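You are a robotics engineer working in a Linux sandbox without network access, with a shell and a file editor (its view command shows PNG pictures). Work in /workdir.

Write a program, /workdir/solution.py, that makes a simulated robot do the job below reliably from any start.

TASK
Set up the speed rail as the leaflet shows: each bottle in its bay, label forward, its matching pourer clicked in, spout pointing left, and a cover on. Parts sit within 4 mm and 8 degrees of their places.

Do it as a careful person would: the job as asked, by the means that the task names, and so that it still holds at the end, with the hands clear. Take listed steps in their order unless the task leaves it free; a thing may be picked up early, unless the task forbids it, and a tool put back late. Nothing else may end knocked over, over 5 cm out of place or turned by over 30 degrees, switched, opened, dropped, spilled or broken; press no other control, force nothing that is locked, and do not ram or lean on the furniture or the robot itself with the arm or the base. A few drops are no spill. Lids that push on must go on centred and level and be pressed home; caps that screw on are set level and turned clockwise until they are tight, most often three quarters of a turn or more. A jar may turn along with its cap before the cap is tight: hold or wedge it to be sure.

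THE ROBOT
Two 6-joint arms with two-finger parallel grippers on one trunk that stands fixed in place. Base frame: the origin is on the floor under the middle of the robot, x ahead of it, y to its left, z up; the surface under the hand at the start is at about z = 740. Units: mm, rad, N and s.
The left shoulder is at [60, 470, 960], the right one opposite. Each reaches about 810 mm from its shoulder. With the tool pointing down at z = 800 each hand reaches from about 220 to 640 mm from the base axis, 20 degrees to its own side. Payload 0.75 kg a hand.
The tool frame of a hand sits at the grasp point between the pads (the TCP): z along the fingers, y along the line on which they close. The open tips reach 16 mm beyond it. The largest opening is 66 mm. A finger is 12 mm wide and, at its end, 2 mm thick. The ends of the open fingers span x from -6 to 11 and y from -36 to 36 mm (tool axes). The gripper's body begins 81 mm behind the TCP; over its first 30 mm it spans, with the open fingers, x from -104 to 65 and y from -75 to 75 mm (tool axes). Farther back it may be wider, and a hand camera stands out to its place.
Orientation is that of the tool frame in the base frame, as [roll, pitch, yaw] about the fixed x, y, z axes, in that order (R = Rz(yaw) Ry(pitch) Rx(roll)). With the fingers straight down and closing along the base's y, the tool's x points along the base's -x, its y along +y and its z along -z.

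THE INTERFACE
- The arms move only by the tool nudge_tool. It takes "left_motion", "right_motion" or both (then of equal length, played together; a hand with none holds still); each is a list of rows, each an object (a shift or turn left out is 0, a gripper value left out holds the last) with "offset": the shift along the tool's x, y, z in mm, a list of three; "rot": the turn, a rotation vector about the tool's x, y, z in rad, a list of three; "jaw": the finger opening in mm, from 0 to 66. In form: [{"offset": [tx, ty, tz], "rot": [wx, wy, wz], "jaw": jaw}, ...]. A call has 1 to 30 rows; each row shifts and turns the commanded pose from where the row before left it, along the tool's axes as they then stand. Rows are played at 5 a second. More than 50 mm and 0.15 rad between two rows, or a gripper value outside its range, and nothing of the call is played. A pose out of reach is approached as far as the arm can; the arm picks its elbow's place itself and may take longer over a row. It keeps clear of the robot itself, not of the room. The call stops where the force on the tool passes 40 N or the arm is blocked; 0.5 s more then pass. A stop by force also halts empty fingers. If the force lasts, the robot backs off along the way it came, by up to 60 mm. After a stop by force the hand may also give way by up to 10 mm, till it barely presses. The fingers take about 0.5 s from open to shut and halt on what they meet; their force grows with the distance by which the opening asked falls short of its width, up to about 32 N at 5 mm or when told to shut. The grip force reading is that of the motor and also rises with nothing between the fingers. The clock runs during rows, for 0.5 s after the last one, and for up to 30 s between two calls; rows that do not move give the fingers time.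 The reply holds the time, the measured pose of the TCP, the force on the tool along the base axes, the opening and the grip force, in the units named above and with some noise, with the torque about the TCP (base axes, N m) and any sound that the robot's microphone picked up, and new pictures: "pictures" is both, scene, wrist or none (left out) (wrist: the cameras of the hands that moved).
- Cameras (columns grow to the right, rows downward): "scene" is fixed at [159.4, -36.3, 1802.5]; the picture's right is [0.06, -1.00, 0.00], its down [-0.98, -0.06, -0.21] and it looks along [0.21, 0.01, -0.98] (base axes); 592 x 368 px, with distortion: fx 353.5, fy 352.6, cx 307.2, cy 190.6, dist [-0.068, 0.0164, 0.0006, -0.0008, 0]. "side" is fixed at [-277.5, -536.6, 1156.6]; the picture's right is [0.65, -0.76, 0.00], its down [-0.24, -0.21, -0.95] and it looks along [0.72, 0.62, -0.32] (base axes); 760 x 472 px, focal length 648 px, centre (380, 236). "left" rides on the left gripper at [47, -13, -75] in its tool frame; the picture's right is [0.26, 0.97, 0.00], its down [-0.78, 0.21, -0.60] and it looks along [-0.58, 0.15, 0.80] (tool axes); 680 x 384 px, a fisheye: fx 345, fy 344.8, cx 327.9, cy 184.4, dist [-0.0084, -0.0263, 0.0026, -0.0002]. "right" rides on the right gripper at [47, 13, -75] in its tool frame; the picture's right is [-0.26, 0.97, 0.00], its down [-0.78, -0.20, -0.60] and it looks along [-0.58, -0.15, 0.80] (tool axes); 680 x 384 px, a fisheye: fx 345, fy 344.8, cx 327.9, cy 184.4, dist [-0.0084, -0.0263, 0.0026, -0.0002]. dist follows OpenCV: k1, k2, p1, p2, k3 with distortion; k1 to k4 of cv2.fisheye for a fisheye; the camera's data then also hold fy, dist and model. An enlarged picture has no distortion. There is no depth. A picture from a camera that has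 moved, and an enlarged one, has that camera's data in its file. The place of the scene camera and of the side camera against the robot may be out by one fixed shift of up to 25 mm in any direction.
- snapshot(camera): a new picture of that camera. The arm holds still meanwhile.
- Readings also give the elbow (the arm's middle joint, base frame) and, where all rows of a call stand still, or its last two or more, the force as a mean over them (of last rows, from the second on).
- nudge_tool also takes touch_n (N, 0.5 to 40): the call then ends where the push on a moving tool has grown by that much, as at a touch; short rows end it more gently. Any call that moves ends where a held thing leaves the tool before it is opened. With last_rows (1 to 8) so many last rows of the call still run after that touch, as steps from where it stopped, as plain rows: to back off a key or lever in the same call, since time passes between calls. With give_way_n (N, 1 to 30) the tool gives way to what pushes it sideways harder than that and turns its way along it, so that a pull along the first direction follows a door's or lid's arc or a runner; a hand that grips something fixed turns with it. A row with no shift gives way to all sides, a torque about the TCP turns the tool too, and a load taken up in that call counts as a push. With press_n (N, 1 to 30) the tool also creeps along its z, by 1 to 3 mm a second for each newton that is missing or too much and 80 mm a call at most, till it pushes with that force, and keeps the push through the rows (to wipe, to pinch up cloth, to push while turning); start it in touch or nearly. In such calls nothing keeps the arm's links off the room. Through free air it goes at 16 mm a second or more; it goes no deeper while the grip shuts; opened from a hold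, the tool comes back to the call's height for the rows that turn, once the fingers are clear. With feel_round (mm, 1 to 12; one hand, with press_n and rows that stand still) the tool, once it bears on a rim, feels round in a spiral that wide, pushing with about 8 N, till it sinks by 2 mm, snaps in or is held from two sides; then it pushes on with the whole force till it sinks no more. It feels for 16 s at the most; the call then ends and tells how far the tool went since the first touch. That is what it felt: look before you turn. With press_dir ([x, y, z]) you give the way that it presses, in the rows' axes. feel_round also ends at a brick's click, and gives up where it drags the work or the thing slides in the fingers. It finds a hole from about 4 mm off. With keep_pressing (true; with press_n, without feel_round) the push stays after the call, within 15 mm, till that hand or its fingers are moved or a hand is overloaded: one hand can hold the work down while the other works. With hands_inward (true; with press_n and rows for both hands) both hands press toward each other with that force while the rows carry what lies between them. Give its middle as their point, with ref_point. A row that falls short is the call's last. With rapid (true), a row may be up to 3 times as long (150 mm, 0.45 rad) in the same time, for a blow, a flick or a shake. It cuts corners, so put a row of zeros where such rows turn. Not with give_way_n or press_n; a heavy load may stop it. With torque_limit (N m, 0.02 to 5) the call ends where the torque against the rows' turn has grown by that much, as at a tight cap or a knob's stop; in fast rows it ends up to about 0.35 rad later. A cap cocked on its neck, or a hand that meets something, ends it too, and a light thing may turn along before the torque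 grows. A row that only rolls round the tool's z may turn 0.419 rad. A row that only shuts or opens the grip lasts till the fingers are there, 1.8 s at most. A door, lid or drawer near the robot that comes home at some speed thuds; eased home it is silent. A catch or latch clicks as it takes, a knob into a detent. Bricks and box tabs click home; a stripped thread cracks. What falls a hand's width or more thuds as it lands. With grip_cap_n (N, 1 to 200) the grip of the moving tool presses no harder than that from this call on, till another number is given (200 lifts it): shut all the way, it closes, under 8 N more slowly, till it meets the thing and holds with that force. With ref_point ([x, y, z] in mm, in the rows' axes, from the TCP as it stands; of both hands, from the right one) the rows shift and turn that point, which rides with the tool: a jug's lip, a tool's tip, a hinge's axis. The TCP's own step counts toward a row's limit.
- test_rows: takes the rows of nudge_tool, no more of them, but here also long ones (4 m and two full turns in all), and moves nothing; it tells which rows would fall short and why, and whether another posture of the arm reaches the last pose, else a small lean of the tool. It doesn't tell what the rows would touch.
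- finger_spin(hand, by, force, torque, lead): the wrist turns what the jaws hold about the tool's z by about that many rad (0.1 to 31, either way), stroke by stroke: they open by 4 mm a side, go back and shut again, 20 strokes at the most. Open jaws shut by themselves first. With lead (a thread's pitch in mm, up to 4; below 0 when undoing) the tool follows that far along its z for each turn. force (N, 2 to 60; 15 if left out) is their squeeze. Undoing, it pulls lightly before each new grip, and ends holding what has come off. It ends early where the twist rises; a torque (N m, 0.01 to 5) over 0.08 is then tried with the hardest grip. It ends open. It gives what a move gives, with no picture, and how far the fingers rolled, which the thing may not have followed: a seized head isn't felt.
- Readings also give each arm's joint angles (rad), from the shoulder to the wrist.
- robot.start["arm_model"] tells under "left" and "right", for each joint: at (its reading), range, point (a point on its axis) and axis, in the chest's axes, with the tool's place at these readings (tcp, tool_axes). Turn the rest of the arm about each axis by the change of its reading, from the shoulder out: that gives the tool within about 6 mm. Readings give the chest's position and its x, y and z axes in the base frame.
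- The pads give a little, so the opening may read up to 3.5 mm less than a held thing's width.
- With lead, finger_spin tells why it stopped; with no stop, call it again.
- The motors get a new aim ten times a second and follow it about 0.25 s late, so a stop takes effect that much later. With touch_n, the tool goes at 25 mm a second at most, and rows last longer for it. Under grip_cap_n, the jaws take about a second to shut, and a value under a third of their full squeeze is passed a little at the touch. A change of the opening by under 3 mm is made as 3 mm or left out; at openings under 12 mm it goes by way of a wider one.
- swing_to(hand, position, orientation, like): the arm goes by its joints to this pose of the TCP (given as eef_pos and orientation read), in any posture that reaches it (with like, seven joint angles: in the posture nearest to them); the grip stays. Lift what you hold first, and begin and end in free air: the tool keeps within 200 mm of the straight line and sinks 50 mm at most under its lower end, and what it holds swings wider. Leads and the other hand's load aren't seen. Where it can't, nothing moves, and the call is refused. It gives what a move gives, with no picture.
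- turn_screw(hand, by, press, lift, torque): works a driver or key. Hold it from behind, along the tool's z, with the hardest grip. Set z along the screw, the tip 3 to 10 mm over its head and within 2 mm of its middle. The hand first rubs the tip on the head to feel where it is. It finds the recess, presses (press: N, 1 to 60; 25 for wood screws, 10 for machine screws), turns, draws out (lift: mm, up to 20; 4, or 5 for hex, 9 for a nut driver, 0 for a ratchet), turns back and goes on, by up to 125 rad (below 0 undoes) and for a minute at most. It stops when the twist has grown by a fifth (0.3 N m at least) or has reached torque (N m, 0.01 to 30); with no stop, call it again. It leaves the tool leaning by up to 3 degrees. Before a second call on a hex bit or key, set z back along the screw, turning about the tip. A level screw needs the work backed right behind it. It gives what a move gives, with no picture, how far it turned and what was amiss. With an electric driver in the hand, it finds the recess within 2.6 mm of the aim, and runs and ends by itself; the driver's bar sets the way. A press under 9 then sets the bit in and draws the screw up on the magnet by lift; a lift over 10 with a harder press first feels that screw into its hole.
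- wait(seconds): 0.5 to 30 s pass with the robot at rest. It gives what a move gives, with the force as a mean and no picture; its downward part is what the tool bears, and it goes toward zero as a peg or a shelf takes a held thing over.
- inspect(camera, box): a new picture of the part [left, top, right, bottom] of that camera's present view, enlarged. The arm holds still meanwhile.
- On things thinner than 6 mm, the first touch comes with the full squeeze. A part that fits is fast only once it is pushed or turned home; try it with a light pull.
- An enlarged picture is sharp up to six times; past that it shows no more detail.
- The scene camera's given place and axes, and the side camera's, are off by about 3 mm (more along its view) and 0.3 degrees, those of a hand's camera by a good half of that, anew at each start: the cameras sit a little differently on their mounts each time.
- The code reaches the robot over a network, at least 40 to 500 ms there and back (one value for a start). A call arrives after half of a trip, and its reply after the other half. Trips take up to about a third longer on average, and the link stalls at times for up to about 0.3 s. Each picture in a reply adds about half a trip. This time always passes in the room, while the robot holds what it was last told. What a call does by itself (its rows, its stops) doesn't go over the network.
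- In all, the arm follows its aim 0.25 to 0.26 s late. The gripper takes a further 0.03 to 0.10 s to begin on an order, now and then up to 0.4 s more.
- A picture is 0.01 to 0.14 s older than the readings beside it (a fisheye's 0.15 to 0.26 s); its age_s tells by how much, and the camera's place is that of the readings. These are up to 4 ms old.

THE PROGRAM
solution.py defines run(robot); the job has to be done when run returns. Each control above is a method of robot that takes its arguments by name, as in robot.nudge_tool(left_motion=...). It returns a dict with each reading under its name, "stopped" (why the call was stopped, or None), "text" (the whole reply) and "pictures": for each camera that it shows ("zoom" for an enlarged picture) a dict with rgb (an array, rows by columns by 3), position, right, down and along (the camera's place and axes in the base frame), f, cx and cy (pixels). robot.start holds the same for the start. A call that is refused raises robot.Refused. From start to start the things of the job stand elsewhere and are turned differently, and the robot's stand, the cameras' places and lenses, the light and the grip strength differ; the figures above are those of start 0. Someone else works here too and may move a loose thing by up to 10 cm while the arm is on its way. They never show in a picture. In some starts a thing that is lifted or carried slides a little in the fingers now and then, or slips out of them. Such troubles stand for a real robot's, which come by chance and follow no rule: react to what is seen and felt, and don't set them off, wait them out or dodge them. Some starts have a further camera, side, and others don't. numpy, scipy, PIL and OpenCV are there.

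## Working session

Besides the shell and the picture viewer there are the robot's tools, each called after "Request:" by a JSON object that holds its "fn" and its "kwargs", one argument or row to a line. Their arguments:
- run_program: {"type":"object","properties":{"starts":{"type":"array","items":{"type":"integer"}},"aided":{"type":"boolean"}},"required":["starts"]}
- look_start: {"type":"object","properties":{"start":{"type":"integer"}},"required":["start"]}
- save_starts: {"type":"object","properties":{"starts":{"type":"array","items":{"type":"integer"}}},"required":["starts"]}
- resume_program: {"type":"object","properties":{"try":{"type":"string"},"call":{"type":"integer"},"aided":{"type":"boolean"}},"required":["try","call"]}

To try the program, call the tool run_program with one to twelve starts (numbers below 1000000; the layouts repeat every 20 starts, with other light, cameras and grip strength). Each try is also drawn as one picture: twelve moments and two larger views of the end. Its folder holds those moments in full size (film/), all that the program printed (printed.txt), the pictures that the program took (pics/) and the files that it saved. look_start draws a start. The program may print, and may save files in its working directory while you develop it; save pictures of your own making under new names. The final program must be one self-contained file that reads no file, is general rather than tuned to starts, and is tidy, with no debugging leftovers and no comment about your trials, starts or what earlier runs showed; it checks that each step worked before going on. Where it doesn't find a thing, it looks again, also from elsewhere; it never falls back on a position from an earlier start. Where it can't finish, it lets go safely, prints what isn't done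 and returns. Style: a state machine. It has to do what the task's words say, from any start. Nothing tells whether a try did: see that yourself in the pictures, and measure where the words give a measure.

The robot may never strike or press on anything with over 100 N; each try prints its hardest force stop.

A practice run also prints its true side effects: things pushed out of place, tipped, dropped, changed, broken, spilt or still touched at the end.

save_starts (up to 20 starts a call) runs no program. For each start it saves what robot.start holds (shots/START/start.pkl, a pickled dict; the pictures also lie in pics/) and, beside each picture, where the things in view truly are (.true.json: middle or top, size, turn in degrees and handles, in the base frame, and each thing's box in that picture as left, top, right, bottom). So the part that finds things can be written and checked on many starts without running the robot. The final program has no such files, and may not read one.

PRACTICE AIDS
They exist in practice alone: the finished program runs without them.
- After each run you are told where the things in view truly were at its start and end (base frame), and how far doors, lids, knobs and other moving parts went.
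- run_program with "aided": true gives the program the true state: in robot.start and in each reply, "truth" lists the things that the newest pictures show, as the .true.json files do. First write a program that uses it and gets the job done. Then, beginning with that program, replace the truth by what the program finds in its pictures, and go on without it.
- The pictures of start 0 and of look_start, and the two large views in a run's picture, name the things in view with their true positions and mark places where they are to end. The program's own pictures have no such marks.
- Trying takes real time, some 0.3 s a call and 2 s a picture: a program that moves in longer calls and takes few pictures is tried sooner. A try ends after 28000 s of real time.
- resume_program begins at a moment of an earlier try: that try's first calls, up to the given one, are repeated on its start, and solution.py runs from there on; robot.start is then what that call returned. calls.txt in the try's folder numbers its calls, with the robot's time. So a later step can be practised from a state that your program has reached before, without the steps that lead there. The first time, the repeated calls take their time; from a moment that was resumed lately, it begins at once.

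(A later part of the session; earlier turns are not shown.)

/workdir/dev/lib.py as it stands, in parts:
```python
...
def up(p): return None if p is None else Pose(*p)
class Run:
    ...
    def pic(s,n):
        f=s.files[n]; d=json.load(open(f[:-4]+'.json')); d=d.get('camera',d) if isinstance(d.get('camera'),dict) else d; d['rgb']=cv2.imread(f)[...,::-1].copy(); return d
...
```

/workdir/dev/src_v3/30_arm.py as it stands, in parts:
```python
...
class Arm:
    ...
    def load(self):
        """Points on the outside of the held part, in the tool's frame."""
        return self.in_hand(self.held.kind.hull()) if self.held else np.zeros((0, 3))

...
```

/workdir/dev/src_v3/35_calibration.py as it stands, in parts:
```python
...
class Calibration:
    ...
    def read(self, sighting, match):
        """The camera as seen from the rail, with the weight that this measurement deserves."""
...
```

Request:
{"fn": "run_program", "kwargs": {
  "starts": [1,2,7,8,10,11],
  "aided": true
}}

```text
start 1: the program ran to its end; ended at 1279 s after 975 calls; force stops 0; side effects: none; picture: runs/023_start1/film.png
truly, at the start (base frame, mm): gin batch bottle middle [627.0, -343.0, 820.0], turned -172.0 degrees; dust cover middle [363.0, -128.0, 771.0], turned 88.0 degrees; rum batch bottle middle [464.0, 191.0, 820.0], turned -130.0 degrees; dust cover middle [428.0, -209.0, 771.0], turned 43.0 degrees; lime batch bottle middle [487.0, -353.0, 820.0], turned 13.0 degrees; dust cover middle [353.0, -200.0, 771.0], turned 64.0 degrees; syrup batch bottle middle [530.0, 320.0, 820.0], turned -62.0 degrees; dust cover middle [332.0, -275.0, 771.0], turned -118.0 degrees; berry batch bottle middle [353.0, 274.0, 820.0], turned -87.0 degrees; dust cover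 middle [327.0, -370.0, 771.0], turned 99.0 degrees; blue pourer middle [363.0, 49.0, 789.0], turned -56.0 degrees; red pourer middle [370.0, -55.0, 789.0], turned -136.0 degrees; green pourer middle [356.0, 153.0, 789.0], turned -11.0 degrees; yellow pourer middle [359.0, 101.0, 789.0], turned -86.0 degrees; purple pourer middle [366.0, -3.0, 789.0], turned -106.0 degrees; pourer block middle [363.0, 49.0, 756.0], turned -86.0 degrees
truly, at the end (base frame, mm): gin batch bottle middle [561.0, 109.0, 824.0], turned -90.0 degrees; dust cover middle [561.0, 110.0, 938.0], turned 119.0 degrees; rum batch bottle middle [558.0, 25.0, 824.0], turned -90.0 degrees; dust cover middle [559.0, -61.0, 938.0], turned 94.0 degrees; lime batch bottle middle [559.0, -61.0, 824.0], turned -88.0 degrees; dust cover middle [559.0, 25.0, 938.0], turned 133.0 degrees; syrup batch bottle middle [562.0, -146.0, 824.0], turned -90.0 degrees; dust cover middle [562.0, -145.0, 938.0], turned -47.0 degrees; berry batch bottle middle [562.0, -229.0, 824.0], turned -89.0 degrees; dust cover middle [561.0, -230.0, 938.0], turned 48.0 degrees; blue pourer middle [561.0, 109.0, 921.0], turned -92.0 degrees; red pourer middle [558.0, 25.0, 921.0], turned -91.0 degrees; green pourer middle [559.0, -61.0, 921.0], turned -92.0 degrees; yellow pourer middle [562.0, -146.0, 921.0], turned -91.0 degrees; purple pourer middle [562.0, -229.0, 921.0], turned -90.0 degrees; valve block middle [330.0, 730.0, 750.0], turned -90.0 degrees
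pick: the gin pourer is not in the grip

start 2: the program ran to its end; ended at 1238 s after 993 calls; force stops 0; side effects: none; picture: runs/023_start2/film.png
truly, at the start (base frame, mm): gin batch bottle middle [435.0, -251.0, 820.0], turned -26.0 degrees; dust cover middle [268.0, -136.0, 771.0], turned 113.0 degrees; rum batch bottle middle [581.0, 262.0, 820.0], turned 95.0 degrees; dust cover middle [403.0, -109.0, 771.0], turned -84.0 degrees; lime batch bottle middle [406.0, -344.0, 820.0], turned 59.0 degrees; dust cover middle [350.0, -103.0, 771.0], turned 94.0 degrees; syrup batch bottle middle [534.0, 371.0, 820.0], turned -142.0 degrees; dust cover middle [415.0, -173.0, 771.0], turned 108.0 degrees; berry batch bottle middle [356.0, 335.0, 820.0], turned -41.0 degrees; dust cover middle [352.0, -208.0, 771.0], turned 137.0 degrees; blue pourer middle [286.0, 127.0, 789.0], turned -55.0 degrees; red pourer middle [295.0, 24.0, 789.0], turned -135.0 degrees; green pourer middle [276.0, 231.0, 789.0], turned -10.0 degrees; yellow pourer middle [281.0, 179.0, 789.0], turned -85.0 degrees; purple pourer middle [290.0, 76.0, 789.0], turned -105.0 degrees; pourer block middle [286.0, 127.0, 756.0], turned -85.0 degrees
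truly, at the end (base frame, mm): gin batch bottle middle [509.0, 160.0, 824.0], turned -90.0 degrees; dust cover middle [508.0, -12.0, 938.0], turned 21.0 degrees; rum batch bottle middle [510.0, 74.0, 824.0], turned -90.0 degrees; dust cover middle [510.0, 74.0, 938.0], turned -44.0 degrees; lime batch bottle middle [509.0, -12.0, 824.0], turned -90.0 degrees; dust cover middle [509.0, 160.0, 938.0], turned 92.0 degrees; syrup batch bottle middle [512.0, -95.0, 824.0], turned -91.0 degrees; dust cover middle [511.0, -96.0, 938.0], turned 157.0 degrees; berry batch bottle middle [512.0, -180.0, 824.0], turned -90.0 degrees; dust cover middle [512.0, -181.0, 938.0], turned 167.0 degrees; blue pourer middle [509.0, 160.0, 921.0], turned -91.0 degrees; red pourer middle [510.0, 74.0, 921.0], turned -89.0 degrees; green pourer middle [509.0, -12.0, 921.0], turned -91.0 degrees; yellow pourer middle [512.0, -95.0, 921.0], turned -90.0 degrees; purple pourer middle [512.0, -180.0, 921.0], turned -90.0 degrees; ice strainer middle [300.0, 600.0, 765.0], turned 90.0 degrees

start 7: the program ran to its end; ended at 1175 s after 930 calls; force stops 0; side effects: none; picture: runs/023_start7/film.png
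truly, at the start (base frame, mm): gin batch bottle middle [644.0, -185.0, 820.0], turned -144.0 degrees; dust cover middle [323.0, 98.0, 771.0], turned 69.0 degrees; rum batch bottle middle [350.0, 307.0, 820.0], turned -104.0 degrees; dust cover middle [309.0, -43.0, 771.0], turned 176.0 degrees; lime batch bottle middle [512.0, -210.0, 820.0], turned -163.0 degrees; dust cover middle [373.0, 17.0, 771.0], turned 102.0 degrees; syrup batch bottle middle [608.0, 392.0, 820.0], turned 96.0 degrees; dust cover middle [297.0, -123.0, 771.0], turned 49.0 degrees; berry batch bottle middle [314.0, 409.0, 820.0], turned -48.0 degrees; dust cover middle [286.0, -205.0, 771.0], turned -150.0 degrees; blue pourer middle [239.0, 183.0, 789.0], turned -64.0 degrees; red pourer middle [231.0, 79.0, 789.0], turned -144.0 degrees; green pourer middle [247.0, 287.0, 789.0], turned -19.0 degrees; yellow pourer middle [243.0, 235.0, 789.0], turned -94.0 degrees; purple pourer middle [235.0, 131.0, 789.0], turned -114.0 degrees; pourer block middle [239.0, 183.0, 756.0], turned -94.0 degrees
truly, at the end (base frame, mm): gin batch bottle middle [462.0, 259.0, 824.0], turned -90.0 degrees; dust cover middle [463.0, 259.0, 938.0], turned 68.0 degrees; rum batch bottle middle [461.0, 173.0, 824.0], turned -90.0 degrees; dust cover middle [463.0, 89.0, 938.0], turned 176.0 degrees; lime batch bottle middle [462.0, 88.0, 824.0], turned -90.0 degrees; dust cover middle [461.0, 173.0, 938.0], turned 102.0 degrees; syrup batch bottle middle [462.0, 4.0, 824.0], turned -90.0 degrees; dust cover middle [462.0, 3.0, 938.0], turned 111.0 degrees; berry batch bottle middle [463.0, -79.0, 824.0], turned -90.0 degrees; dust cover middle [463.0, -79.0, 938.0], turned -89.0 degrees; blue pourer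 middle [462.0, 259.0, 921.0], turned -91.0 degrees; red pourer middle [461.0, 173.0, 921.0], turned -88.0 degrees; green pourer middle [462.0, 88.0, 921.0], turned -90.0 degrees; yellow pourer middle [462.0, 4.0, 921.0], turned -90.0 degrees; purple pourer middle [463.0, -79.0, 921.0], turned -88.0 degrees; ice strainer middle [250.0, 700.0, 765.0], turned 90.0 degrees
pick: the syrup cover is not where it was

start 8: the program ran to its end; ended at 1398 s after 948 calls; force stops 0; side effects: none; picture: runs/023_start8/film.png
truly, at the start (base frame, mm): gin batch bottle middle [569.0, -274.0, 820.0], turned 94.0 degrees; dust cover middle [262.0, -121.0, 771.0], turned 110.0 degrees; rum batch bottle middle [382.0, 271.0, 820.0], turned -13.0 degrees; dust cover middle [324.0, -136.0, 771.0], turned -41.0 degrees; lime batch bottle middle [469.0, -298.0, 820.0], turned 164.0 degrees; dust cover middle [231.0, -213.0, 771.0], turned 85.0 degrees; syrup batch bottle middle [517.0, 287.0, 820.0], turned -140.0 degrees; dust cover middle [395.0, -281.0, 771.0], turned 146.0 degrees; berry batch bottle middle [294.0, 334.0, 820.0], turned 106.0 degrees; dust cover middle [262.0, -290.0, 771.0], turned -131.0 degrees; blue pourer middle [290.0, 82.0, 789.0], turned -45.0 degrees; red pourer middle [316.0, -19.0, 789.0], turned -125.0 degrees; green pourer middle [264.0, 183.0, 789.0], turned 0.0 degrees; yellow pourer middle [277.0, 133.0, 789.0], turned -75.0 degrees; purple pourer middle [303.0, 32.0, 789.0], turned -95.0 degrees; pourer block middle [290.0, 82.0, 756.0], turned -75.0 degrees
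truly, at the end (base frame, mm): gin batch bottle middle [462.0, 161.0, 824.0], turned -90.0 degrees; dust cover middle [462.0, 161.0, 938.0], turned 120.0 degrees; rum batch bottle middle [461.0, 75.0, 824.0], turned -91.0 degrees; dust cover middle [461.0, 75.0, 938.0], turned -2.0 degrees; lime batch bottle middle [461.0, -9.0, 824.0], turned -90.0 degrees; dust cover middle [461.0, -10.0, 938.0], turned 6.0 degrees; syrup batch bottle middle [462.0, -94.0, 824.0], turned -91.0 degrees; dust cover middle [461.0, -94.0, 938.0], turned 116.0 degrees; berry batch bottle middle [462.0, -180.0, 824.0], turned -90.0 degrees; dust cover middle [463.0, -181.0, 938.0], turned -166.0 degrees; blue pourer middle [462.0, 161.0, 921.0], turned -90.0 degrees; red pourer middle [461.0, 75.0, 921.0], turned -91.0 degrees; green pourer middle [461.0, -9.0, 921.0], turned -89.0 degrees; yellow pourer middle [462.0, -94.0, 921.0], turned -91.0 degrees; purple pourer middle [462.0, -180.0, 921.0], turned -90.0 degrees; ice strainer middle [250.0, 600.0, 765.0], turned 90.0 degrees
truly, parts that move: light switch rocker turns from -7 (shut) to 7 (open) degrees: 7 at the start, 7 to 7 on the way, 7 at the end

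start 10: the program ran to its end; ended at 1356 s after 890 calls; force stops 0; side effects: none; picture: runs/023_start10/film.png
truly, at the start (base frame, mm): gin batch bottle middle [518.0, -294.0, 820.0], turned -173.0 degrees; dust cover middle [237.0, 6.0, 771.0], turned 98.0 degrees; rum batch bottle middle [376.0, 370.0, 820.0], turned -54.0 degrees; dust cover middle [311.0, -118.0, 771.0], turned 55.0 degrees; lime batch bottle middle [419.0, -281.0, 820.0], turned 92.0 degrees; dust cover middle [231.0, -190.0, 771.0], turned 117.0 degrees; syrup batch bottle middle [483.0, 341.0, 820.0], turned 6.0 degrees; dust cover middle [233.0, -104.0, 771.0], turned 87.0 degrees; berry batch bottle middle [257.0, 347.0, 820.0], turned 90.0 degrees; dust cover middle [354.0, -272.0, 771.0], turned 107.0 degrees; blue pourer middle [325.0, 162.0, 789.0], turned -69.0 degrees; red pourer middle [310.0, 59.0, 789.0], turned -149.0 degrees; green pourer middle [341.0, 265.0, 789.0], turned -24.0 degrees; yellow pourer middle [333.0, 214.0, 789.0], turned -99.0 degrees; purple pourer middle [318.0, 111.0, 789.0], turned -119.0 degrees; pourer block middle [325.0, 162.0, 756.0], turned -99.0 degrees
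truly, at the end (base frame, mm): gin batch bottle middle [462.0, 211.0, 824.0], turned -90.0 degrees; dust cover middle [461.0, 211.0, 938.0], turned 129.0 degrees; rum batch bottle middle [460.0, 126.0, 824.0], turned -89.0 degrees; dust cover middle [461.0, 42.0, 938.0], turned 55.0 degrees; lime batch bottle middle [461.0, 42.0, 824.0], turned -90.0 degrees; dust cover middle [460.0, -43.0, 938.0], turned 38.0 degrees; syrup batch bottle middle [460.0, -43.0, 824.0], turned -90.0 degrees; dust cover middle [460.0, 127.0, 938.0], turned 119.0 degrees; berry batch bottle middle [462.0, -130.0, 824.0], turned -87.0 degrees; dust cover middle [462.0, -130.0, 938.0], turned 78.0 degrees; blue pourer middle [462.0, 211.0, 921.0], turned -91.0 degrees; red pourer middle [460.0, 126.0, 921.0], turned -90.0 degrees; green pourer middle [461.0, 42.0, 921.0], turned -88.0 degrees; yellow pourer middle [460.0, -43.0, 921.0], turned -93.0 degrees; purple pourer middle [462.0, -130.0, 921.0], turned -84.0 degrees; ice strainer middle [250.0, 650.0, 765.0], turned 90.0 degrees

start 11: the program ran to its end; ended at 1642 s after 1064 calls; force stops 0; side effects: none; picture: runs/023_start11/film.png
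truly, at the start (base frame, mm): gin batch bottle middle [541.0, -219.0, 820.0], turned 121.0 degrees; dust cover middle [413.0, 56.0, 771.0], turned 40.0 degrees; rum batch bottle middle [416.0, 346.0, 820.0], turned 11.0 degrees; dust cover middle [406.0, -76.0, 771.0], turned -177.0 degrees; lime batch bottle middle [415.0, -175.0, 820.0], turned -109.0 degrees; dust cover middle [278.0, -57.0, 771.0], turned 84.0 degrees; syrup batch bottle middle [648.0, 387.0, 820.0], turned 177.0 degrees; dust cover middle [257.0, -138.0, 771.0], turned 80.0 degrees; berry batch bottle middle [294.0, 412.0, 820.0], turned -24.0 degrees; dust cover middle [345.0, -242.0, 771.0], turned 92.0 degrees; blue pourer middle [290.0, 210.0, 789.0], turned -51.0 degrees; red pourer middle [307.0, 107.0, 789.0], turned -131.0 degrees; green pourer middle [274.0, 313.0, 789.0], turned -6.0 degrees; yellow pourer middle [282.0, 261.0, 789.0], turned -81.0 degrees; purple pourer middle [299.0, 159.0, 789.0], turned -101.0 degrees; pourer block middle [290.0, 210.0, 756.0], turned -81.0 degrees
truly, at the end (base frame, mm): gin batch bottle middle [511.0, 260.0, 824.0], turned -90.0 degrees; dust cover middle [511.0, 260.0, 938.0], turned 41.0 degrees; rum batch bottle middle [511.0, 174.0, 824.0], turned -90.0 degrees; dust cover middle [511.0, 90.0, 938.0], turned -152.0 degrees; lime batch bottle middle [512.0, 90.0, 824.0], turned -89.0 degrees; dust cover middle [511.0, 174.0, 938.0], turned 114.0 degrees; syrup batch bottle middle [510.0, 6.0, 824.0], turned -90.0 degrees; dust cover middle [511.0, 5.0, 938.0], turned 161.0 degrees; berry batch bottle middle [511.0, -81.0, 824.0], turned -91.0 degrees; dust cover middle [510.0, -81.0, 938.0], turned 31.0 degrees; blue pourer middle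 [511.0, 260.0, 921.0], turned -91.0 degrees; red pourer middle [511.0, 174.0, 921.0], turned -89.0 degrees; green pourer middle [512.0, 90.0, 921.0], turned -89.0 degrees; yellow pourer middle [510.0, 6.0, 921.0], turned -90.0 degrees; purple pourer middle [511.0, -81.0, 921.0], turned -90.0 degrees; ice strainer middle [300.0, 700.0, 765.0], turned 90.0 degrees
pick: stopped in row 6 (right hand): the held thing left the tool; the commanded pose is now the measured one
```

```bash
cd /workdir; for s in 1 2 7 8 10 11; do echo == $s; grep "TROUBLE\|CRASH\|STUCK\|END\|missing \['" runs/023_start$s/out.txt | cut -c1-220; done; grep -B8 -A6 TROUBLE runs/023_start1/out.txt | cut -c1-200; echo; grep -B6 -A8 TROUBLE runs/023_start11/out.txt | cut -c1-200
```

```text
== 1
[581] TROUBLE pick the gin pourer is not in the grip 
[975] END wall 1050.76 MB 315 rail [554.94 -62.87 783.  ] -0.17
== 2
[993] END wall 1031.52 MB 305 rail [513.03 -13.82 783.  ] -0.35
== 7
[820] TROUBLE pick the syrup cover is not where it was 
[930] END wall 993.39 MB 334 rail [465.98  93.34 783.  ] 0.27
== 8
[948] END wall 1145.57 MB 313 rail [453.15  -7.97 783.  ] 0.41
== 10
[890] END wall 1122.88 MB 316 rail [463.54  47.86 783.  ] 0.96
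== 11
[476] TROUBLE pick stopped in row 6 (right hand): the held thing left the tool; the commanded pose is now the measured one 
[1064] END wall 1278.03 MB 318 rail [510.69  90.79 783.  ] 0.18
[560] sight 1.0 berry pourer: [-5.72 -4.13  0.6 ] -0±1
[560] CHECK berry pourer [1.44 0.11 0.6 ] -0.04 ([562.0, -229.0, 904.3], 90.0, 0)
[571] missing []
[571] MOVE gin pourer left [ 20.    24.   -35.21] [357.84  46.51 772.07] [557.04 105.78 904.3 ] True
[574]   see pourer 1 flange0.95 collar0.83 spout0.91 tip0.96
[574] sight 1.0 gin pourer: [-5.45 -3.25 -1.61] 1±0
[580] at hold [ 0.53 -0.17 -0.79]
[581] grip 32.0 33.0 [ 0.65 -0.27 -1.06] gin pourer: [-5.45 -2.25 -1.61] 3±0
[581] TROUBLE pick the gin pourer is not in the grip 
[597] missing []
[597] MOVE gin pourer left [  0.    34.   -35.21] [357.55  45.75 770.69] [557.04 105.78 904.3 ] True
[600]   see pourer 1 flange0.96 collar0.83 spout0.80 tip0.94
[600] sight 1.0 gin pourer: [-4.78 -3.04 -0.64] 4±0
[608] at hold [-0.06  0.8   0.76]
[609] grip 23.9 33.2 [0.24 0.58 1.61] gin pourer: [-5.78 -3.04 -0.64] 3±0

[466] missing []
[466] MOVE berry bottle right [100.    24.   -65.77] [284.72  18.32 740.61] [511.22 -79.2  744.  ] True
[469]   see bottle 100 body0.71 shoulder0.32 level0.70 drink0.31 neck0.56
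[469] sight 100.31 berry bottle: [-0.06 -0.67 -0.37] -0±2
[474] at hold [-0.16  0.08  0.31]
[475] grip 26.4 32.8 [-0.06  0.82  0.75] berry bottle: [ 0.94 -1.67 -0.37] -0±2
[476] TROUBLE pick stopped in row 6 (right hand): the held thing left the tool; the commanded pose is now the measured one 
[493] missing []
[493] MOVE berry bottle right [100.    24.   -66.71] [283.93  21.57 739.82] [511.22 -79.2  744.  ] True
[497]   see bottle 2 foot0.64 body0.81 shoulder0.29 level0.78 drink0.53 neck0.48 label0.81 seam0.85
[497] sight 1.56 berry bottle: [ 0.81 -0.12 -0.63] 0±2
[497] MOVE berry bottle right [100.    24.   -63.24] [283.81  21.88 739.37] [511.22 -79.2  744.  ] True
[499]   see bottle 96 body0.66 shoulder0.33 level0.80 drink0.35 neck0.54
[499] sight 96.18 berry bottle: [ 0.76 -0.22 -0.03] 0±2
[504] at hold [ 0.54 -0.03  0.54]
```

Request:
{"fn": "run_program", "kwargs": {
  "starts": [12,13,14,16,17,18],
  "aided": true
}}

```text
start 12: the program ran to its end; ended at 1484 s after 995 calls; force stops 0; side effects: none; picture: runs/024_start12/film.png
truly, at the start (base frame, mm): gin batch bottle middle [504.0, -364.0, 820.0], turned -110.0 degrees; dust cover middle [327.0, -63.0, 771.0], turned -143.0 degrees; rum batch bottle middle [357.0, 214.0, 820.0], turned 128.0 degrees; dust cover middle [324.0, -130.0, 771.0], turned -123.0 degrees; lime batch bottle middle [414.0, -372.0, 820.0], turned 149.0 degrees; dust cover middle [228.0, -197.0, 771.0], turned 103.0 degrees; syrup batch bottle middle [450.0, 238.0, 820.0], turned 116.0 degrees; dust cover middle [289.0, -220.0, 771.0], turned 169.0 degrees; berry batch bottle middle [268.0, 272.0, 820.0], turned -7.0 degrees; dust cover middle [366.0, -275.0, 771.0], turned 109.0 degrees; blue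 pourer middle [231.0, -10.0, 789.0], turned -58.0 degrees; red pourer middle [235.0, -114.0, 789.0], turned -138.0 degrees; green pourer middle [227.0, 94.0, 789.0], turned -13.0 degrees; yellow pourer middle [229.0, 42.0, 789.0], turned -88.0 degrees; purple pourer middle [233.0, -62.0, 789.0], turned -108.0 degrees; pourer block middle [231.0, -10.0, 756.0], turned -88.0 degrees
truly, at the end (base frame, mm): gin batch bottle middle [459.0, 109.0, 824.0], turned -90.0 degrees; dust cover middle [459.0, 110.0, 938.0], turned -143.0 degrees; rum batch bottle middle [460.0, 26.0, 824.0], turned -90.0 degrees; dust cover middle [460.0, 26.0, 938.0], turned -69.0 degrees; lime batch bottle middle [460.0, -58.0, 824.0], turned -90.0 degrees; dust cover middle [461.0, -57.0, 938.0], turned 14.0 degrees; syrup batch bottle middle [462.0, -143.0, 824.0], turned -90.0 degrees; dust cover middle [463.0, -143.0, 938.0], turned -161.0 degrees; berry batch bottle middle [461.0, -229.0, 824.0], turned -90.0 degrees; dust cover middle [462.0, -229.0, 938.0], turned 109.0 degrees; blue pourer middle [459.0, 109.0, 921.0], turned -91.0 degrees; red pourer middle [460.0, 26.0, 921.0], turned -91.0 degrees; green pourer middle [460.0, -58.0, 921.0], turned -93.0 degrees; yellow pourer middle [462.0, -143.0, 921.0], turned -91.0 degrees; purple pourer middle [461.0, -229.0, 921.0], turned -90.0 degrees; valve block middle [230.0, 730.0, 750.0], turned -90.0 degrees
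pick: stopped in row 5 (left hand): the held thing left the tool; the commanded pose is now the measured one
pick: stopped in row 5 (left hand): the held thing left the tool; the commanded pose is now the measured one

start 13: the program ran to its end; ended at 1548 s after 1094 calls; force stops 0; side effects: none; picture: runs/024_start13/film.png
truly, at the start (base frame, mm): gin batch bottle middle [558.0, -228.0, 820.0], turned 43.0 degrees; dust cover middle [459.0, 18.0, 771.0], turned 119.0 degrees; rum batch bottle middle [496.0, 387.0, 820.0], turned 159.0 degrees; dust cover middle [464.0, -144.0, 771.0], turned 80.0 degrees; lime batch bottle middle [434.0, -228.0, 820.0], turned 16.0 degrees; dust cover middle [353.0, -19.0, 771.0], turned 54.0 degrees; syrup batch bottle middle [529.0, 489.0, 820.0], turned 17.0 degrees; dust cover middle [357.0, -146.0, 771.0], turned 73.0 degrees; berry batch bottle middle [404.0, 393.0, 820.0], turned -62.0 degrees; dust cover middle [347.0, -213.0, 771.0], turned 121.0 degrees; blue pourer middle [393.0, 205.0, 789.0], turned -77.0 degrees; red pourer middle [363.0, 106.0, 789.0], turned -157.0 degrees; green pourer middle [424.0, 305.0, 789.0], turned -32.0 degrees; yellow pourer middle [408.0, 255.0, 789.0], turned -107.0 degrees; purple pourer middle [378.0, 156.0, 789.0], turned -127.0 degrees; pourer block middle [393.0, 205.0, 756.0], turned -107.0 degrees
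truly, at the end (base frame, mm): gin batch bottle middle [561.0, 259.0, 824.0], turned -90.0 degrees; dust cover middle [560.0, 260.0, 938.0], turned 120.0 degrees; rum batch bottle middle [558.0, 177.0, 824.0], turned -91.0 degrees; dust cover middle [558.0, 177.0, 938.0], turned 81.0 degrees; lime batch bottle middle [559.0, 92.0, 824.0], turned -90.0 degrees; dust cover middle [558.0, 92.0, 938.0], turned 119.0 degrees; syrup batch bottle middle [558.0, 5.0, 824.0], turned -91.0 degrees; dust cover middle [558.0, 6.0, 938.0], turned 164.0 degrees; berry batch bottle middle [560.0, -80.0, 824.0], turned -90.0 degrees; dust cover middle [560.0, -81.0, 938.0], turned -180.0 degrees; blue pourer middle [561.0, 259.0, 921.0], turned -92.0 degrees; red pourer middle [558.0, 177.0, 921.0], turned -90.0 degrees; green pourer middle [559.0, 92.0, 921.0], turned -89.0 degrees; yellow pourer middle [558.0, 5.0, 921.0], turned -91.0 degrees; purple pourer middle [560.0, -80.0, 921.0], turned -89.0 degrees; ice strainer middle [350.0, 700.0, 765.0], turned 90.0 degrees
pick: the rum cover is not where it was
pick: the syrup cover is not where it was

start 14: the program ran to its end; ended at 1288 s after 1023 calls; force stops 0; side effects: none; picture: runs/024_start14/film.png
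truly, at the start (base frame, mm): gin batch bottle middle [466.0, -255.0, 820.0], turned 169.0 degrees; dust cover middle [317.0, -85.0, 771.0], turned 103.0 degrees; rum batch bottle middle [453.0, 305.0, 820.0], turned 128.0 degrees; dust cover middle [394.0, -149.0, 771.0], turned 81.0 degrees; lime batch bottle middle [436.0, -336.0, 820.0], turned -3.0 degrees; dust cover middle [325.0, -142.0, 771.0], turned 96.0 degrees; syrup batch bottle middle [595.0, 249.0, 820.0], turned -97.0 degrees; dust cover middle [389.0, -213.0, 771.0], turned 21.0 degrees; berry batch bottle middle [314.0, 338.0, 820.0], turned 133.0 degrees; dust cover middle [322.0, -317.0, 771.0], turned 23.0 degrees; blue pourer middle [356.0, 85.0, 789.0], turned -84.0 degrees; red pourer middle [313.0, -9.0, 789.0], turned -164.0 degrees; green pourer middle [398.0, 180.0, 789.0], turned -39.0 degrees; yellow pourer middle [377.0, 133.0, 789.0], turned -114.0 degrees; purple pourer middle [334.0, 38.0, 789.0], turned -134.0 degrees; pourer block middle [356.0, 85.0, 756.0], turned -114.0 degrees
truly, at the end (base frame, mm): gin batch bottle middle [509.0, 157.0, 824.0], turned -90.0 degrees; dust cover middle [509.0, 158.0, 938.0], turned 122.0 degrees; rum batch bottle middle [512.0, 74.0, 824.0], turned -89.0 degrees; dust cover middle [508.0, -9.0, 938.0], turned 110.0 degrees; lime batch bottle middle [508.0, -9.0, 824.0], turned -90.0 degrees; dust cover middle [511.0, 74.0, 938.0], turned 137.0 degrees; syrup batch bottle middle [512.0, -93.0, 824.0], turned -91.0 degrees; dust cover middle [512.0, -92.0, 938.0], turned -39.0 degrees; berry batch bottle middle [512.0, -178.0, 824.0], turned -90.0 degrees; dust cover middle [512.0, -179.0, 938.0], turned -18.0 degrees; blue pourer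 middle [509.0, 157.0, 921.0], turned -90.0 degrees; red pourer middle [512.0, 74.0, 921.0], turned -88.0 degrees; green pourer middle [508.0, -9.0, 921.0], turned -92.0 degrees; yellow pourer middle [512.0, -93.0, 921.0], turned -93.0 degrees; purple pourer middle [512.0, -178.0, 921.0], turned -90.0 degrees; ice strainer middle [300.0, 600.0, 765.0], turned 90.0 degrees
pick: the rum pourer is not in the grip

start 16: the program ran to its end; ended at 1196 s after 958 calls; force stops 0; side effects: none; picture: runs/024_start16/film.png
truly, at the start (base frame, mm): gin batch bottle middle [675.0, -374.0, 820.0], turned 87.0 degrees; dust cover middle [445.0, -34.0, 771.0], turned 114.0 degrees; rum batch bottle middle [450.0, 158.0, 820.0], turned -165.0 degrees; dust cover middle [455.0, -202.0, 771.0], turned 111.0 degrees; lime batch bottle middle [498.0, -331.0, 820.0], turned 134.0 degrees; dust cover middle [347.0, -124.0, 771.0], turned 90.0 degrees; syrup batch bottle middle [547.0, 281.0, 820.0], turned -177.0 degrees; dust cover middle [349.0, -244.0, 771.0], turned -66.0 degrees; berry batch bottle middle [378.0, 255.0, 820.0], turned -90.0 degrees; dust cover middle [413.0, -313.0, 771.0], turned 102.0 degrees; blue pourer middle [328.0, 47.0, 789.0], turned -56.0 degrees; red pourer middle [335.0, -56.0, 789.0], turned -136.0 degrees; green pourer middle [321.0, 151.0, 789.0], turned -11.0 degrees; yellow pourer middle [324.0, 99.0, 789.0], turned -86.0 degrees; purple pourer middle [331.0, -5.0, 789.0], turned -106.0 degrees; pourer block middle [328.0, 47.0, 756.0], turned -86.0 degrees
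truly, at the end (base frame, mm): gin batch bottle middle [561.0, 110.0, 824.0], turned -89.0 degrees; dust cover middle [561.0, 110.0, 938.0], turned 114.0 degrees; rum batch bottle middle [560.0, 27.0, 824.0], turned -90.0 degrees; dust cover middle [560.0, -59.0, 938.0], turned 150.0 degrees; lime batch bottle middle [560.0, -59.0, 824.0], turned -89.0 degrees; dust cover middle [560.0, 27.0, 938.0], turned 140.0 degrees; syrup batch bottle middle [561.0, -143.0, 824.0], turned -91.0 degrees; dust cover middle [561.0, -143.0, 938.0], turned -6.0 degrees; berry batch bottle middle [562.0, -229.0, 824.0], turned -90.0 degrees; dust cover middle [561.0, -230.0, 938.0], turned 53.0 degrees; blue pourer middle [561.0, 110.0, 921.0], turned -90.0 degrees; red pourer middle [560.0, 27.0, 921.0], turned -91.0 degrees; green pourer middle [560.0, -59.0, 921.0], turned -93.0 degrees; yellow pourer middle [561.0, -143.0, 921.0], turned -90.0 degrees; purple pourer middle [562.0, -229.0, 921.0], turned -90.0 degrees; valve block middle [330.0, 730.0, 750.0], turned -90.0 degrees

start 17: the program ran to its end; ended at 1284 s after 1013 calls; force stops 0; side effects: none; picture: runs/024_start17/film.png
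truly, at the start (base frame, mm): gin batch bottle middle [573.0, -345.0, 820.0], turned -89.0 degrees; dust cover middle [428.0, 51.0, 771.0], turned 75.0 degrees; rum batch bottle middle [418.0, 265.0, 820.0], turned 28.0 degrees; dust cover middle [418.0, -238.0, 771.0], turned 71.0 degrees; lime batch bottle middle [428.0, -334.0, 820.0], turned 33.0 degrees; dust cover middle [271.0, -177.0, 771.0], turned 114.0 degrees; syrup batch bottle middle [562.0, 371.0, 820.0], turned -145.0 degrees; dust cover middle [291.0, -252.0, 771.0], turned 110.0 degrees; berry batch bottle middle [282.0, 335.0, 820.0], turned 162.0 degrees; dust cover middle [260.0, -342.0, 771.0], turned 108.0 degrees; blue pourer middle [293.0, 137.0, 789.0], turned -51.0 degrees; red pourer middle [309.0, 34.0, 789.0], turned -131.0 degrees; green pourer middle [277.0, 240.0, 789.0], turned -6.0 degrees; yellow pourer middle [285.0, 188.0, 789.0], turned -81.0 degrees; purple pourer middle [301.0, 85.0, 789.0], turned -101.0 degrees; pourer block middle [293.0, 137.0, 756.0], turned -81.0 degrees
truly, at the end (base frame, mm): gin batch bottle middle [508.0, 162.0, 824.0], turned -90.0 degrees; dust cover middle [507.0, 162.0, 938.0], turned 75.0 degrees; rum batch bottle middle [511.0, 77.0, 824.0], turned -91.0 degrees; dust cover middle [507.0, -11.0, 938.0], turned 132.0 degrees; lime batch bottle middle [508.0, -10.0, 824.0], turned -90.0 degrees; dust cover middle [511.0, 78.0, 938.0], turned 143.0 degrees; syrup batch bottle middle [512.0, -96.0, 824.0], turned -90.0 degrees; dust cover middle [512.0, -97.0, 938.0], turned -170.0 degrees; berry batch bottle middle [510.0, -180.0, 824.0], turned -90.0 degrees; dust cover middle [511.0, -180.0, 938.0], turned 47.0 degrees; blue pourer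 middle [508.0, 162.0, 921.0], turned -90.0 degrees; red pourer middle [511.0, 77.0, 921.0], turned -88.0 degrees; green pourer middle [508.0, -10.0, 921.0], turned -90.0 degrees; yellow pourer middle [512.0, -96.0, 921.0], turned -91.0 degrees; purple pourer middle [510.0, -180.0, 921.0], turned -90.0 degrees; ice strainer middle [300.0, 600.0, 765.0], turned 90.0 degrees

start 18: the program ran to its end; ended at 112 s after 65 calls; force stops 0; side effects: none; picture: runs/024_start18/film.png
truly, at the start (base frame, mm): gin batch bottle middle [599.0, -320.0, 820.0], turned 63.0 degrees; dust cover middle [467.0, -6.0, 771.0], turned 110.0 degrees; rum batch bottle middle [461.0, 107.0, 820.0], turned -106.0 degrees; dust cover middle [436.0, -102.0, 771.0], turned 169.0 degrees; lime batch bottle middle [445.0, -351.0, 820.0], turned -75.0 degrees; dust cover middle [432.0, -180.0, 771.0], turned 96.0 degrees; syrup batch bottle middle [528.0, 291.0, 820.0], turned -149.0 degrees; dust cover middle [342.0, -196.0, 771.0], turned 164.0 degrees; berry batch bottle middle [428.0, 282.0, 820.0], turned 17.0 degrees; dust cover middle [372.0, -298.0, 771.0], turned -149.0 degrees; blue pourer middle [316.0, 35.0, 789.0], turned -63.0 degrees; red pourer middle [311.0, -69.0, 789.0], turned -143.0 degrees; green pourer middle [321.0, 139.0, 789.0], turned -18.0 degrees; yellow pourer middle [318.0, 87.0, 789.0], turned -93.0 degrees; purple pourer middle [314.0, -17.0, 789.0], turned -113.0 degrees; pourer block middle [316.0, 35.0, 756.0], turned -93.0 degrees
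truly, at the end (base frame, mm): gin batch bottle middle [599.0, -320.0, 820.0], turned 63.0 degrees; dust cover middle [467.0, -6.0, 771.0], turned 110.0 degrees; rum batch bottle middle [461.0, 107.0, 820.0], turned -106.0 degrees; dust cover middle [436.0, -102.0, 771.0], turned 169.0 degrees; lime batch bottle middle [445.0, -351.0, 820.0], turned -75.0 degrees; dust cover middle [432.0, -180.0, 771.0], turned 96.0 degrees; syrup batch bottle middle [528.0, 291.0, 820.0], turned -149.0 degrees; dust cover middle [342.0, -196.0, 771.0], turned 164.0 degrees; berry batch bottle middle [428.0, 282.0, 820.0], turned 17.0 degrees; dust cover middle [372.0, -298.0, 771.0], turned -149.0 degrees; blue pourer middle [316.0, 35.0, 789.0], turned -63.0 degrees; red pourer middle [311.0, -69.0, 789.0], turned -143.0 degrees; green pourer middle [321.0, 139.0, 789.0], turned -18.0 degrees; yellow pourer middle [318.0, 87.0, 789.0], turned -93.0 degrees; purple pourer middle [314.0, -17.0, 789.0], turned -113.0 degrees; valve block middle [330.0, 730.0, 750.0], turned -90.0 degrees
calibrate: the hands' cameras did not make out the rail
Not done: the gin bottle.
Not done: the rum bottle.
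Not done: the lime bottle.
Not done: the syrup bottle.
Not done: the berry bottle.
Not done: the gin pourer.
Not done: the rum pourer.
Not done: the lime pourer.
Not done: the syrup pourer.
Not done: the berry pourer.
Not done: the gin cover.
Not done: the rum cover.
Not done: the lime cover.
Not done: the syrup cover.
Not done: the berry cover.
```

```bash
cd /workdir; cat runs/024_start18/out.txt | cut -c1-400; for s in 12 13 14 16 17; do echo == $s; grep "TROUBLE\|CRASH\|STUCK\|END\|missing \['" runs/024_start$s/out.txt | cut -c1-220; done; grep -h "\] cal " runs/02[1-4]*/out.txt | cut -c1-140
```

```text
[65] cal [1.02 1.67 2.19 1.13 4.05 4.71 2.89 3.56 3.63 3.64 2.67 2.68] [-7.68  0.64  3.42  0.   -0.   -0.  ] [array([ 0.24,  0.29, -0.43, -0.31, -0.76,  1.39]), array([-0.58, -0.32,  0.16,  0.84,  0.16,  0.84])] [array([ 1.24, -0.38,  1.56]), array([ 0.71,  0.89, -0.49])]
[65] TROUBLE calibrate the hands' cameras did not make out the rail 
[65] END wall 90.1 MB 234 rail [569.9 -62.7 783. ] -0.07
== 12
[205] TROUBLE pick stopped in row 5 (left hand): the held thing left the tool; the commanded pose is now the measured one 
[414] TROUBLE pick stopped in row 5 (left hand): the held thing left the tool; the commanded pose is now the measured one 
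[995] END wall 1237.78 MB 336 rail [459.19 -60.27 783.  ] 0.2
== 13
[768] TROUBLE pick the rum cover is not where it was 
[979] TROUBLE pick the syrup cover is not where it was 
[1094] END wall 1296.29 MB 295 rail [562.72  88.78 783.  ] -0.0
== 14
[485] TROUBLE pick the rum pourer is not in the grip 
[1023] END wall 1106.21 MB 307 rail [516.28 -10.78 783.  ] -0.41
== 16
[958] END wall 1033.31 MB 300 rail [563.81 -65.23 783.  ] -0.42
== 17
[358] STUCK [ 5.16  3.43 38.96] [ 6.   5.1 11.9]
[1013] END wall 1081.17 MB 316 rail [505.88  -4.79 783.  ] -0.02
[82] cal [0.94 1.77 2.45 2.65 1.76 1.21 3.4  2.31 3.34 4.31 4.04 4.76 2.24 2.59 5.27 3.5  4.42] [11.87 -4.62 -2.5  -0.   -0.    0.01] [array
[81] cal [1.8  3.66 4.29 3.6  2.58 3.75 1.9  1.59 3.55 4.2  2.76 5.05 4.06 1.93 7.82 3.69 6.89 2.94] [ 2.    6.44  3.72 -0.   -0.01  0.  ] [
[79] cal [5.64 3.31 3.92 2.39 6.39 6.38 2.12 3.86 3.07 3.21 3.02 5.01 3.04 2.92 2.89 2.77 4.83] [ 7.62  8.22  2.85  0.01 -0.   -0.01] [array
[87] cal [ 1.44  2.85  3.01  4.43  4.09  5.74  3.08  8.24  5.92  4.87  7.31 13.49  5.64  2.96  6.43  4.17  5.29  2.53  3.61] [-11.04   7.22 
[80] cal [1.29 4.33 3.3  7.3  2.98 2.97 2.41 4.96 4.31 4.2  5.97 2.   7.51 3.04 3.28 5.11 4.31] [ 0.58  8.04 -2.77  0.   -0.   -0.01] [array
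[82] cal [1.87 3.01 2.68 2.77 2.24 2.38 1.57 1.06 2.46 2.02 3.76 6.03 2.68 2.19 2.93 3.24 3.99] [  7.86 -18.52   2.45  -0.    -0.    -0.  ] 
[80] cal [1.82 3.46 3.62 1.92 2.48 2.82 1.94 2.57 2.83 3.74 2.26 5.17 4.38 2.04 5.88 2.46 2.86] [ 2.67  5.36  3.75 -0.   -0.01 -0.  ] [array
[79] cal [0.63 2.95 2.62 6.71 2.23 1.53 3.08 2.39 3.95 2.28 5.83 1.97 1.73 2.08 2.8  3.25 3.06] [-8.16  1.9  -3.58 -0.   -0.   -0.  ] [array
[81] cal [2.01 2.63 2.88 5.03 2.59 3.72 3.86 3.62 1.34 3.44 3.06 4.43 2.67 3.01 5.34 3.71 2.93] [ -6.6  -12.51  -2.56   0.    -0.01  -0.  ] 
[80] cal [1.62 2.97 7.14 1.36 3.46 4.41 2.74 3.12 2.17 3.28 3.74 5.12 2.1  5.15 3.2  2.84 2.67] [ 7.18  4.62  0.7   0.   -0.   -0.01] [array
[80] cal [1.27 2.9  5.7  2.96 4.22 5.98 3.79 3.87 2.29 2.84 5.96 2.44 3.43 4.15 2.32 1.96 2.38] [ 3.04 -0.87  0.82 -0.   -0.    0.01] [array
[84] cal [0.98 1.71 5.08 2.16 3.91 3.45 4.09 9.35 4.09 2.07 2.52 1.58 4.47 5.46 2.6  2.24 3.36 2.67] [-5.04 -6.85  4.63 -0.   -0.    0.01] [
[81] cal [0.92 6.14 4.84 5.74 1.97 2.67 4.75 5.61 1.23 4.91 7.85 5.74 3.27 1.93 4.6  2.85 3.78] [-9.28 -6.89  0.14 -0.   -0.   -0.  ] [array
[80] cal [1.82 3.46 4.97 2.59 2.43 1.97 1.58 2.66 3.16 3.42 1.76 4.93 4.3  2.57 5.7  2.81 3.56] [ 2.31  5.46  3.75 -0.   -0.01 -0.  ] [array
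[80] cal [1.61 1.74 5.04 4.51 2.46 1.31 4.63 2.4  3.15 3.63 4.14 3.67 2.1  2.16 2.93 1.94 1.87] [21.56  8.51 -2.68 -0.   -0.    0.01] [array
[79] cal [2.11 3.23 3.84 3.49 4.15 3.32 3.52 3.88 3.81 4.99 5.31 1.59 3.65 2.57 3.31 3.67 5.39] [19.46  1.44 -2.87  0.   -0.01 -0.  ] [array
[79] cal [5.64 2.51 4.45 5.6  2.68 2.18 4.07 4.2  4.33 3.17 5.56 2.27 2.54 2.47 2.43 4.05 2.6 ] [ 8.1   7.42  2.84  0.01 -0.   -0.01] [array
[80] cal [1.27 2.98 7.24 3.64 2.95 7.33 3.39 2.99 2.12 2.47 6.33 2.62 2.94 3.64 2.74 1.54 2.46] [ 3.14 -1.03  0.78 -0.   -0.    0.  ] [array
[84] cal [0.98 1.52 5.32 2.75 3.73 3.36 4.27 9.93 3.92 2.37 2.36 1.47 4.36 5.31 1.95 2.3  3.39 2.43] [-5.21 -6.73  4.62 -0.   -0.    0.01] [
[80] cal [1.33 2.08 5.66 1.57 3.71 1.42 4.29 2.78 2.36 2.67 2.97 4.57 1.02 2.74 2.42 4.02 2.28] [ 7.83  3.14 -3.09 -0.   -0.    0.  ] [array
[79] cal [0.63 2.98 2.46 7.14 1.71 1.86 3.13 2.6  3.21 2.89 5.53 2.26 1.63 2.52 2.86 2.54 3.43] [-8.07  1.55 -3.56 -0.   -0.   -0.  ] [array
[80] cal [0.79 3.18 5.31 2.95 1.37 2.89 2.85 3.95 2.24 4.2  4.15 6.04 2.86 4.22 3.67 2.46 2.37] [  3.12 -16.66  -1.61  -0.    -0.    -0.01] 
[83] cal [0.49 2.24 1.9  2.   1.85 2.77 1.63 1.63 3.57 2.42 2.13 6.91 2.84 2.59 3.15 3.9  3.64 2.08] [  7.3  -10.35  -0.14   0.    -0.    -0
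[83] cal [2.05 4.33 3.91 7.9  8.84 3.6  8.53 6.76 5.4  4.65 2.59 3.81 2.56 2.24 3.18 1.67 3.5  2.44] [-13.02   2.37   2.5    0.    -0.01  -0
[65] cal [1.02 1.67 2.19 1.13 4.05 4.71 2.89 3.56 3.63 3.64 2.67 2.68] [-7.68  0.64  3.42  0.   -0.   -0.  ] [array([ 0.24,  0.29, -0.43, -0
```

View /workdir/runs/024_start18/film.png

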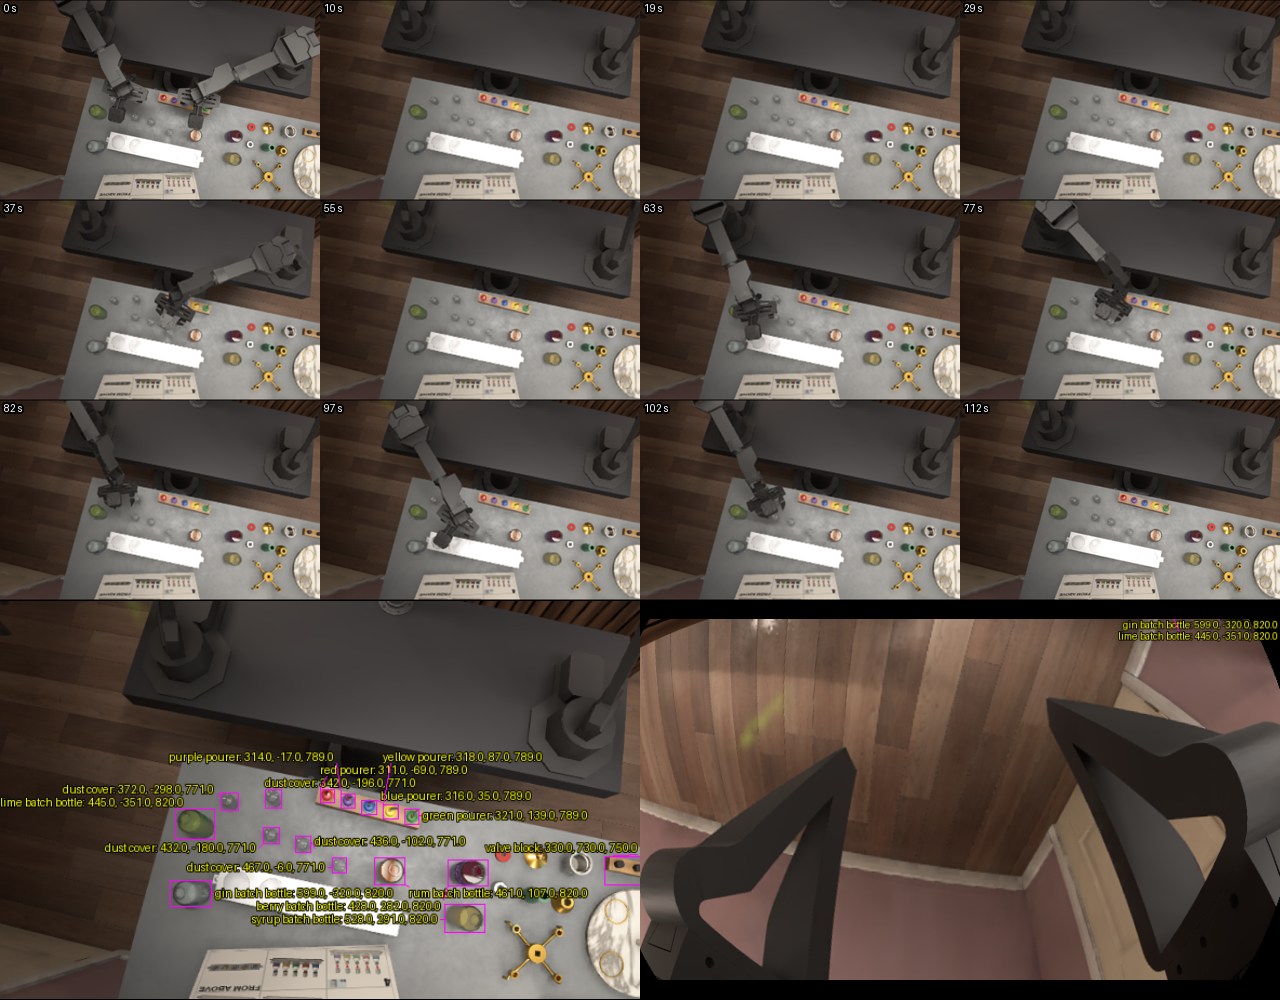

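```bash
cd /workdir; cat > dev/t17.py <<'E'
exec(open('/workdir/dev/lib.py').read())
R=Run('024_start18')
print([(i+1,e[2]['camera']) for i,e in enumerate(R.log) if e[0]=='inspect'])
ST=pickle.load(open(R.dir+'/states.pkl','rb'))
for n,(nm,S) in ST.items(): print(n,nm,S['rail'][0],S['leaflet'][0],np.degrees(up(S['leaflet']).heading),S['block'] and S['block'][0],[None if p[0] is None else p[0][0].round().tolist() for p in S['parts']])
ims=[R.pic(n)['rgb'] for n in R.files if R.log[n-1][2]['camera']!='scene']
ims=[cv2.resize(i,(400,300)) for i in ims]
while len(ims)%4: ims.append(ims[0]*0)
cv2.imwrite('/workdir/dev/a.png',np.vstack([np.hstack(ims[i:i+4]) for i in range(0,len(ims),4)])[...,::-1])
E
python dev/t17.py
```

```text
[(5, 'scene'), (6, 'scene'), (7, 'scene'), (8, 'scene'), (9, 'scene'), (10, 'scene'), (11, 'scene'), (12, 'scene'), (13, 'scene'), (14, 'scene'), (15, 'scene'), (16, 'scene'), (17, 'scene'), (18, 'scene'), (19, 'scene'), (20, 'scene'), (21, 'scene'), (22, 'scene'), (23, 'scene'), (24, 'scene'), (25, 'scene'), (26, 'scene'), (27, 'scene'), (28, 'scene'), (32, 'left'), (35, 'left'), (38, 'left'), (43, 'right'), (46, 'right'), (49, 'right'), (52, 'right'), (55, 'right'), (58, 'right'), (61, 'right'), (64, 'right')]
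28 calibrate [569.9 -62.7 783. ] [683.25 -65.86 745.13] 13.539673617331621 [325.43  32.57 772.  ] [[609.0, -323.0, 740.0], [471.0, 104.0, 740.0], [454.0, -354.0, 740.0], [538.0, 289.0, 740.0], [438.0, 280.0, 740.0], [325.0, 33.0, 772.0], [321.0, -71.0, 772.0], [330.0, 137.0, 772.0], [328.0, 84.0, 772.0], [323.0, -19.0, 772.0], [381.0, -301.0, 740.0], [351.0, -198.0, 740.0], [441.0, -182.0, 740.0], [475.0, -8.0, 740.0], [445.0, -104.0, 740.0]]
```

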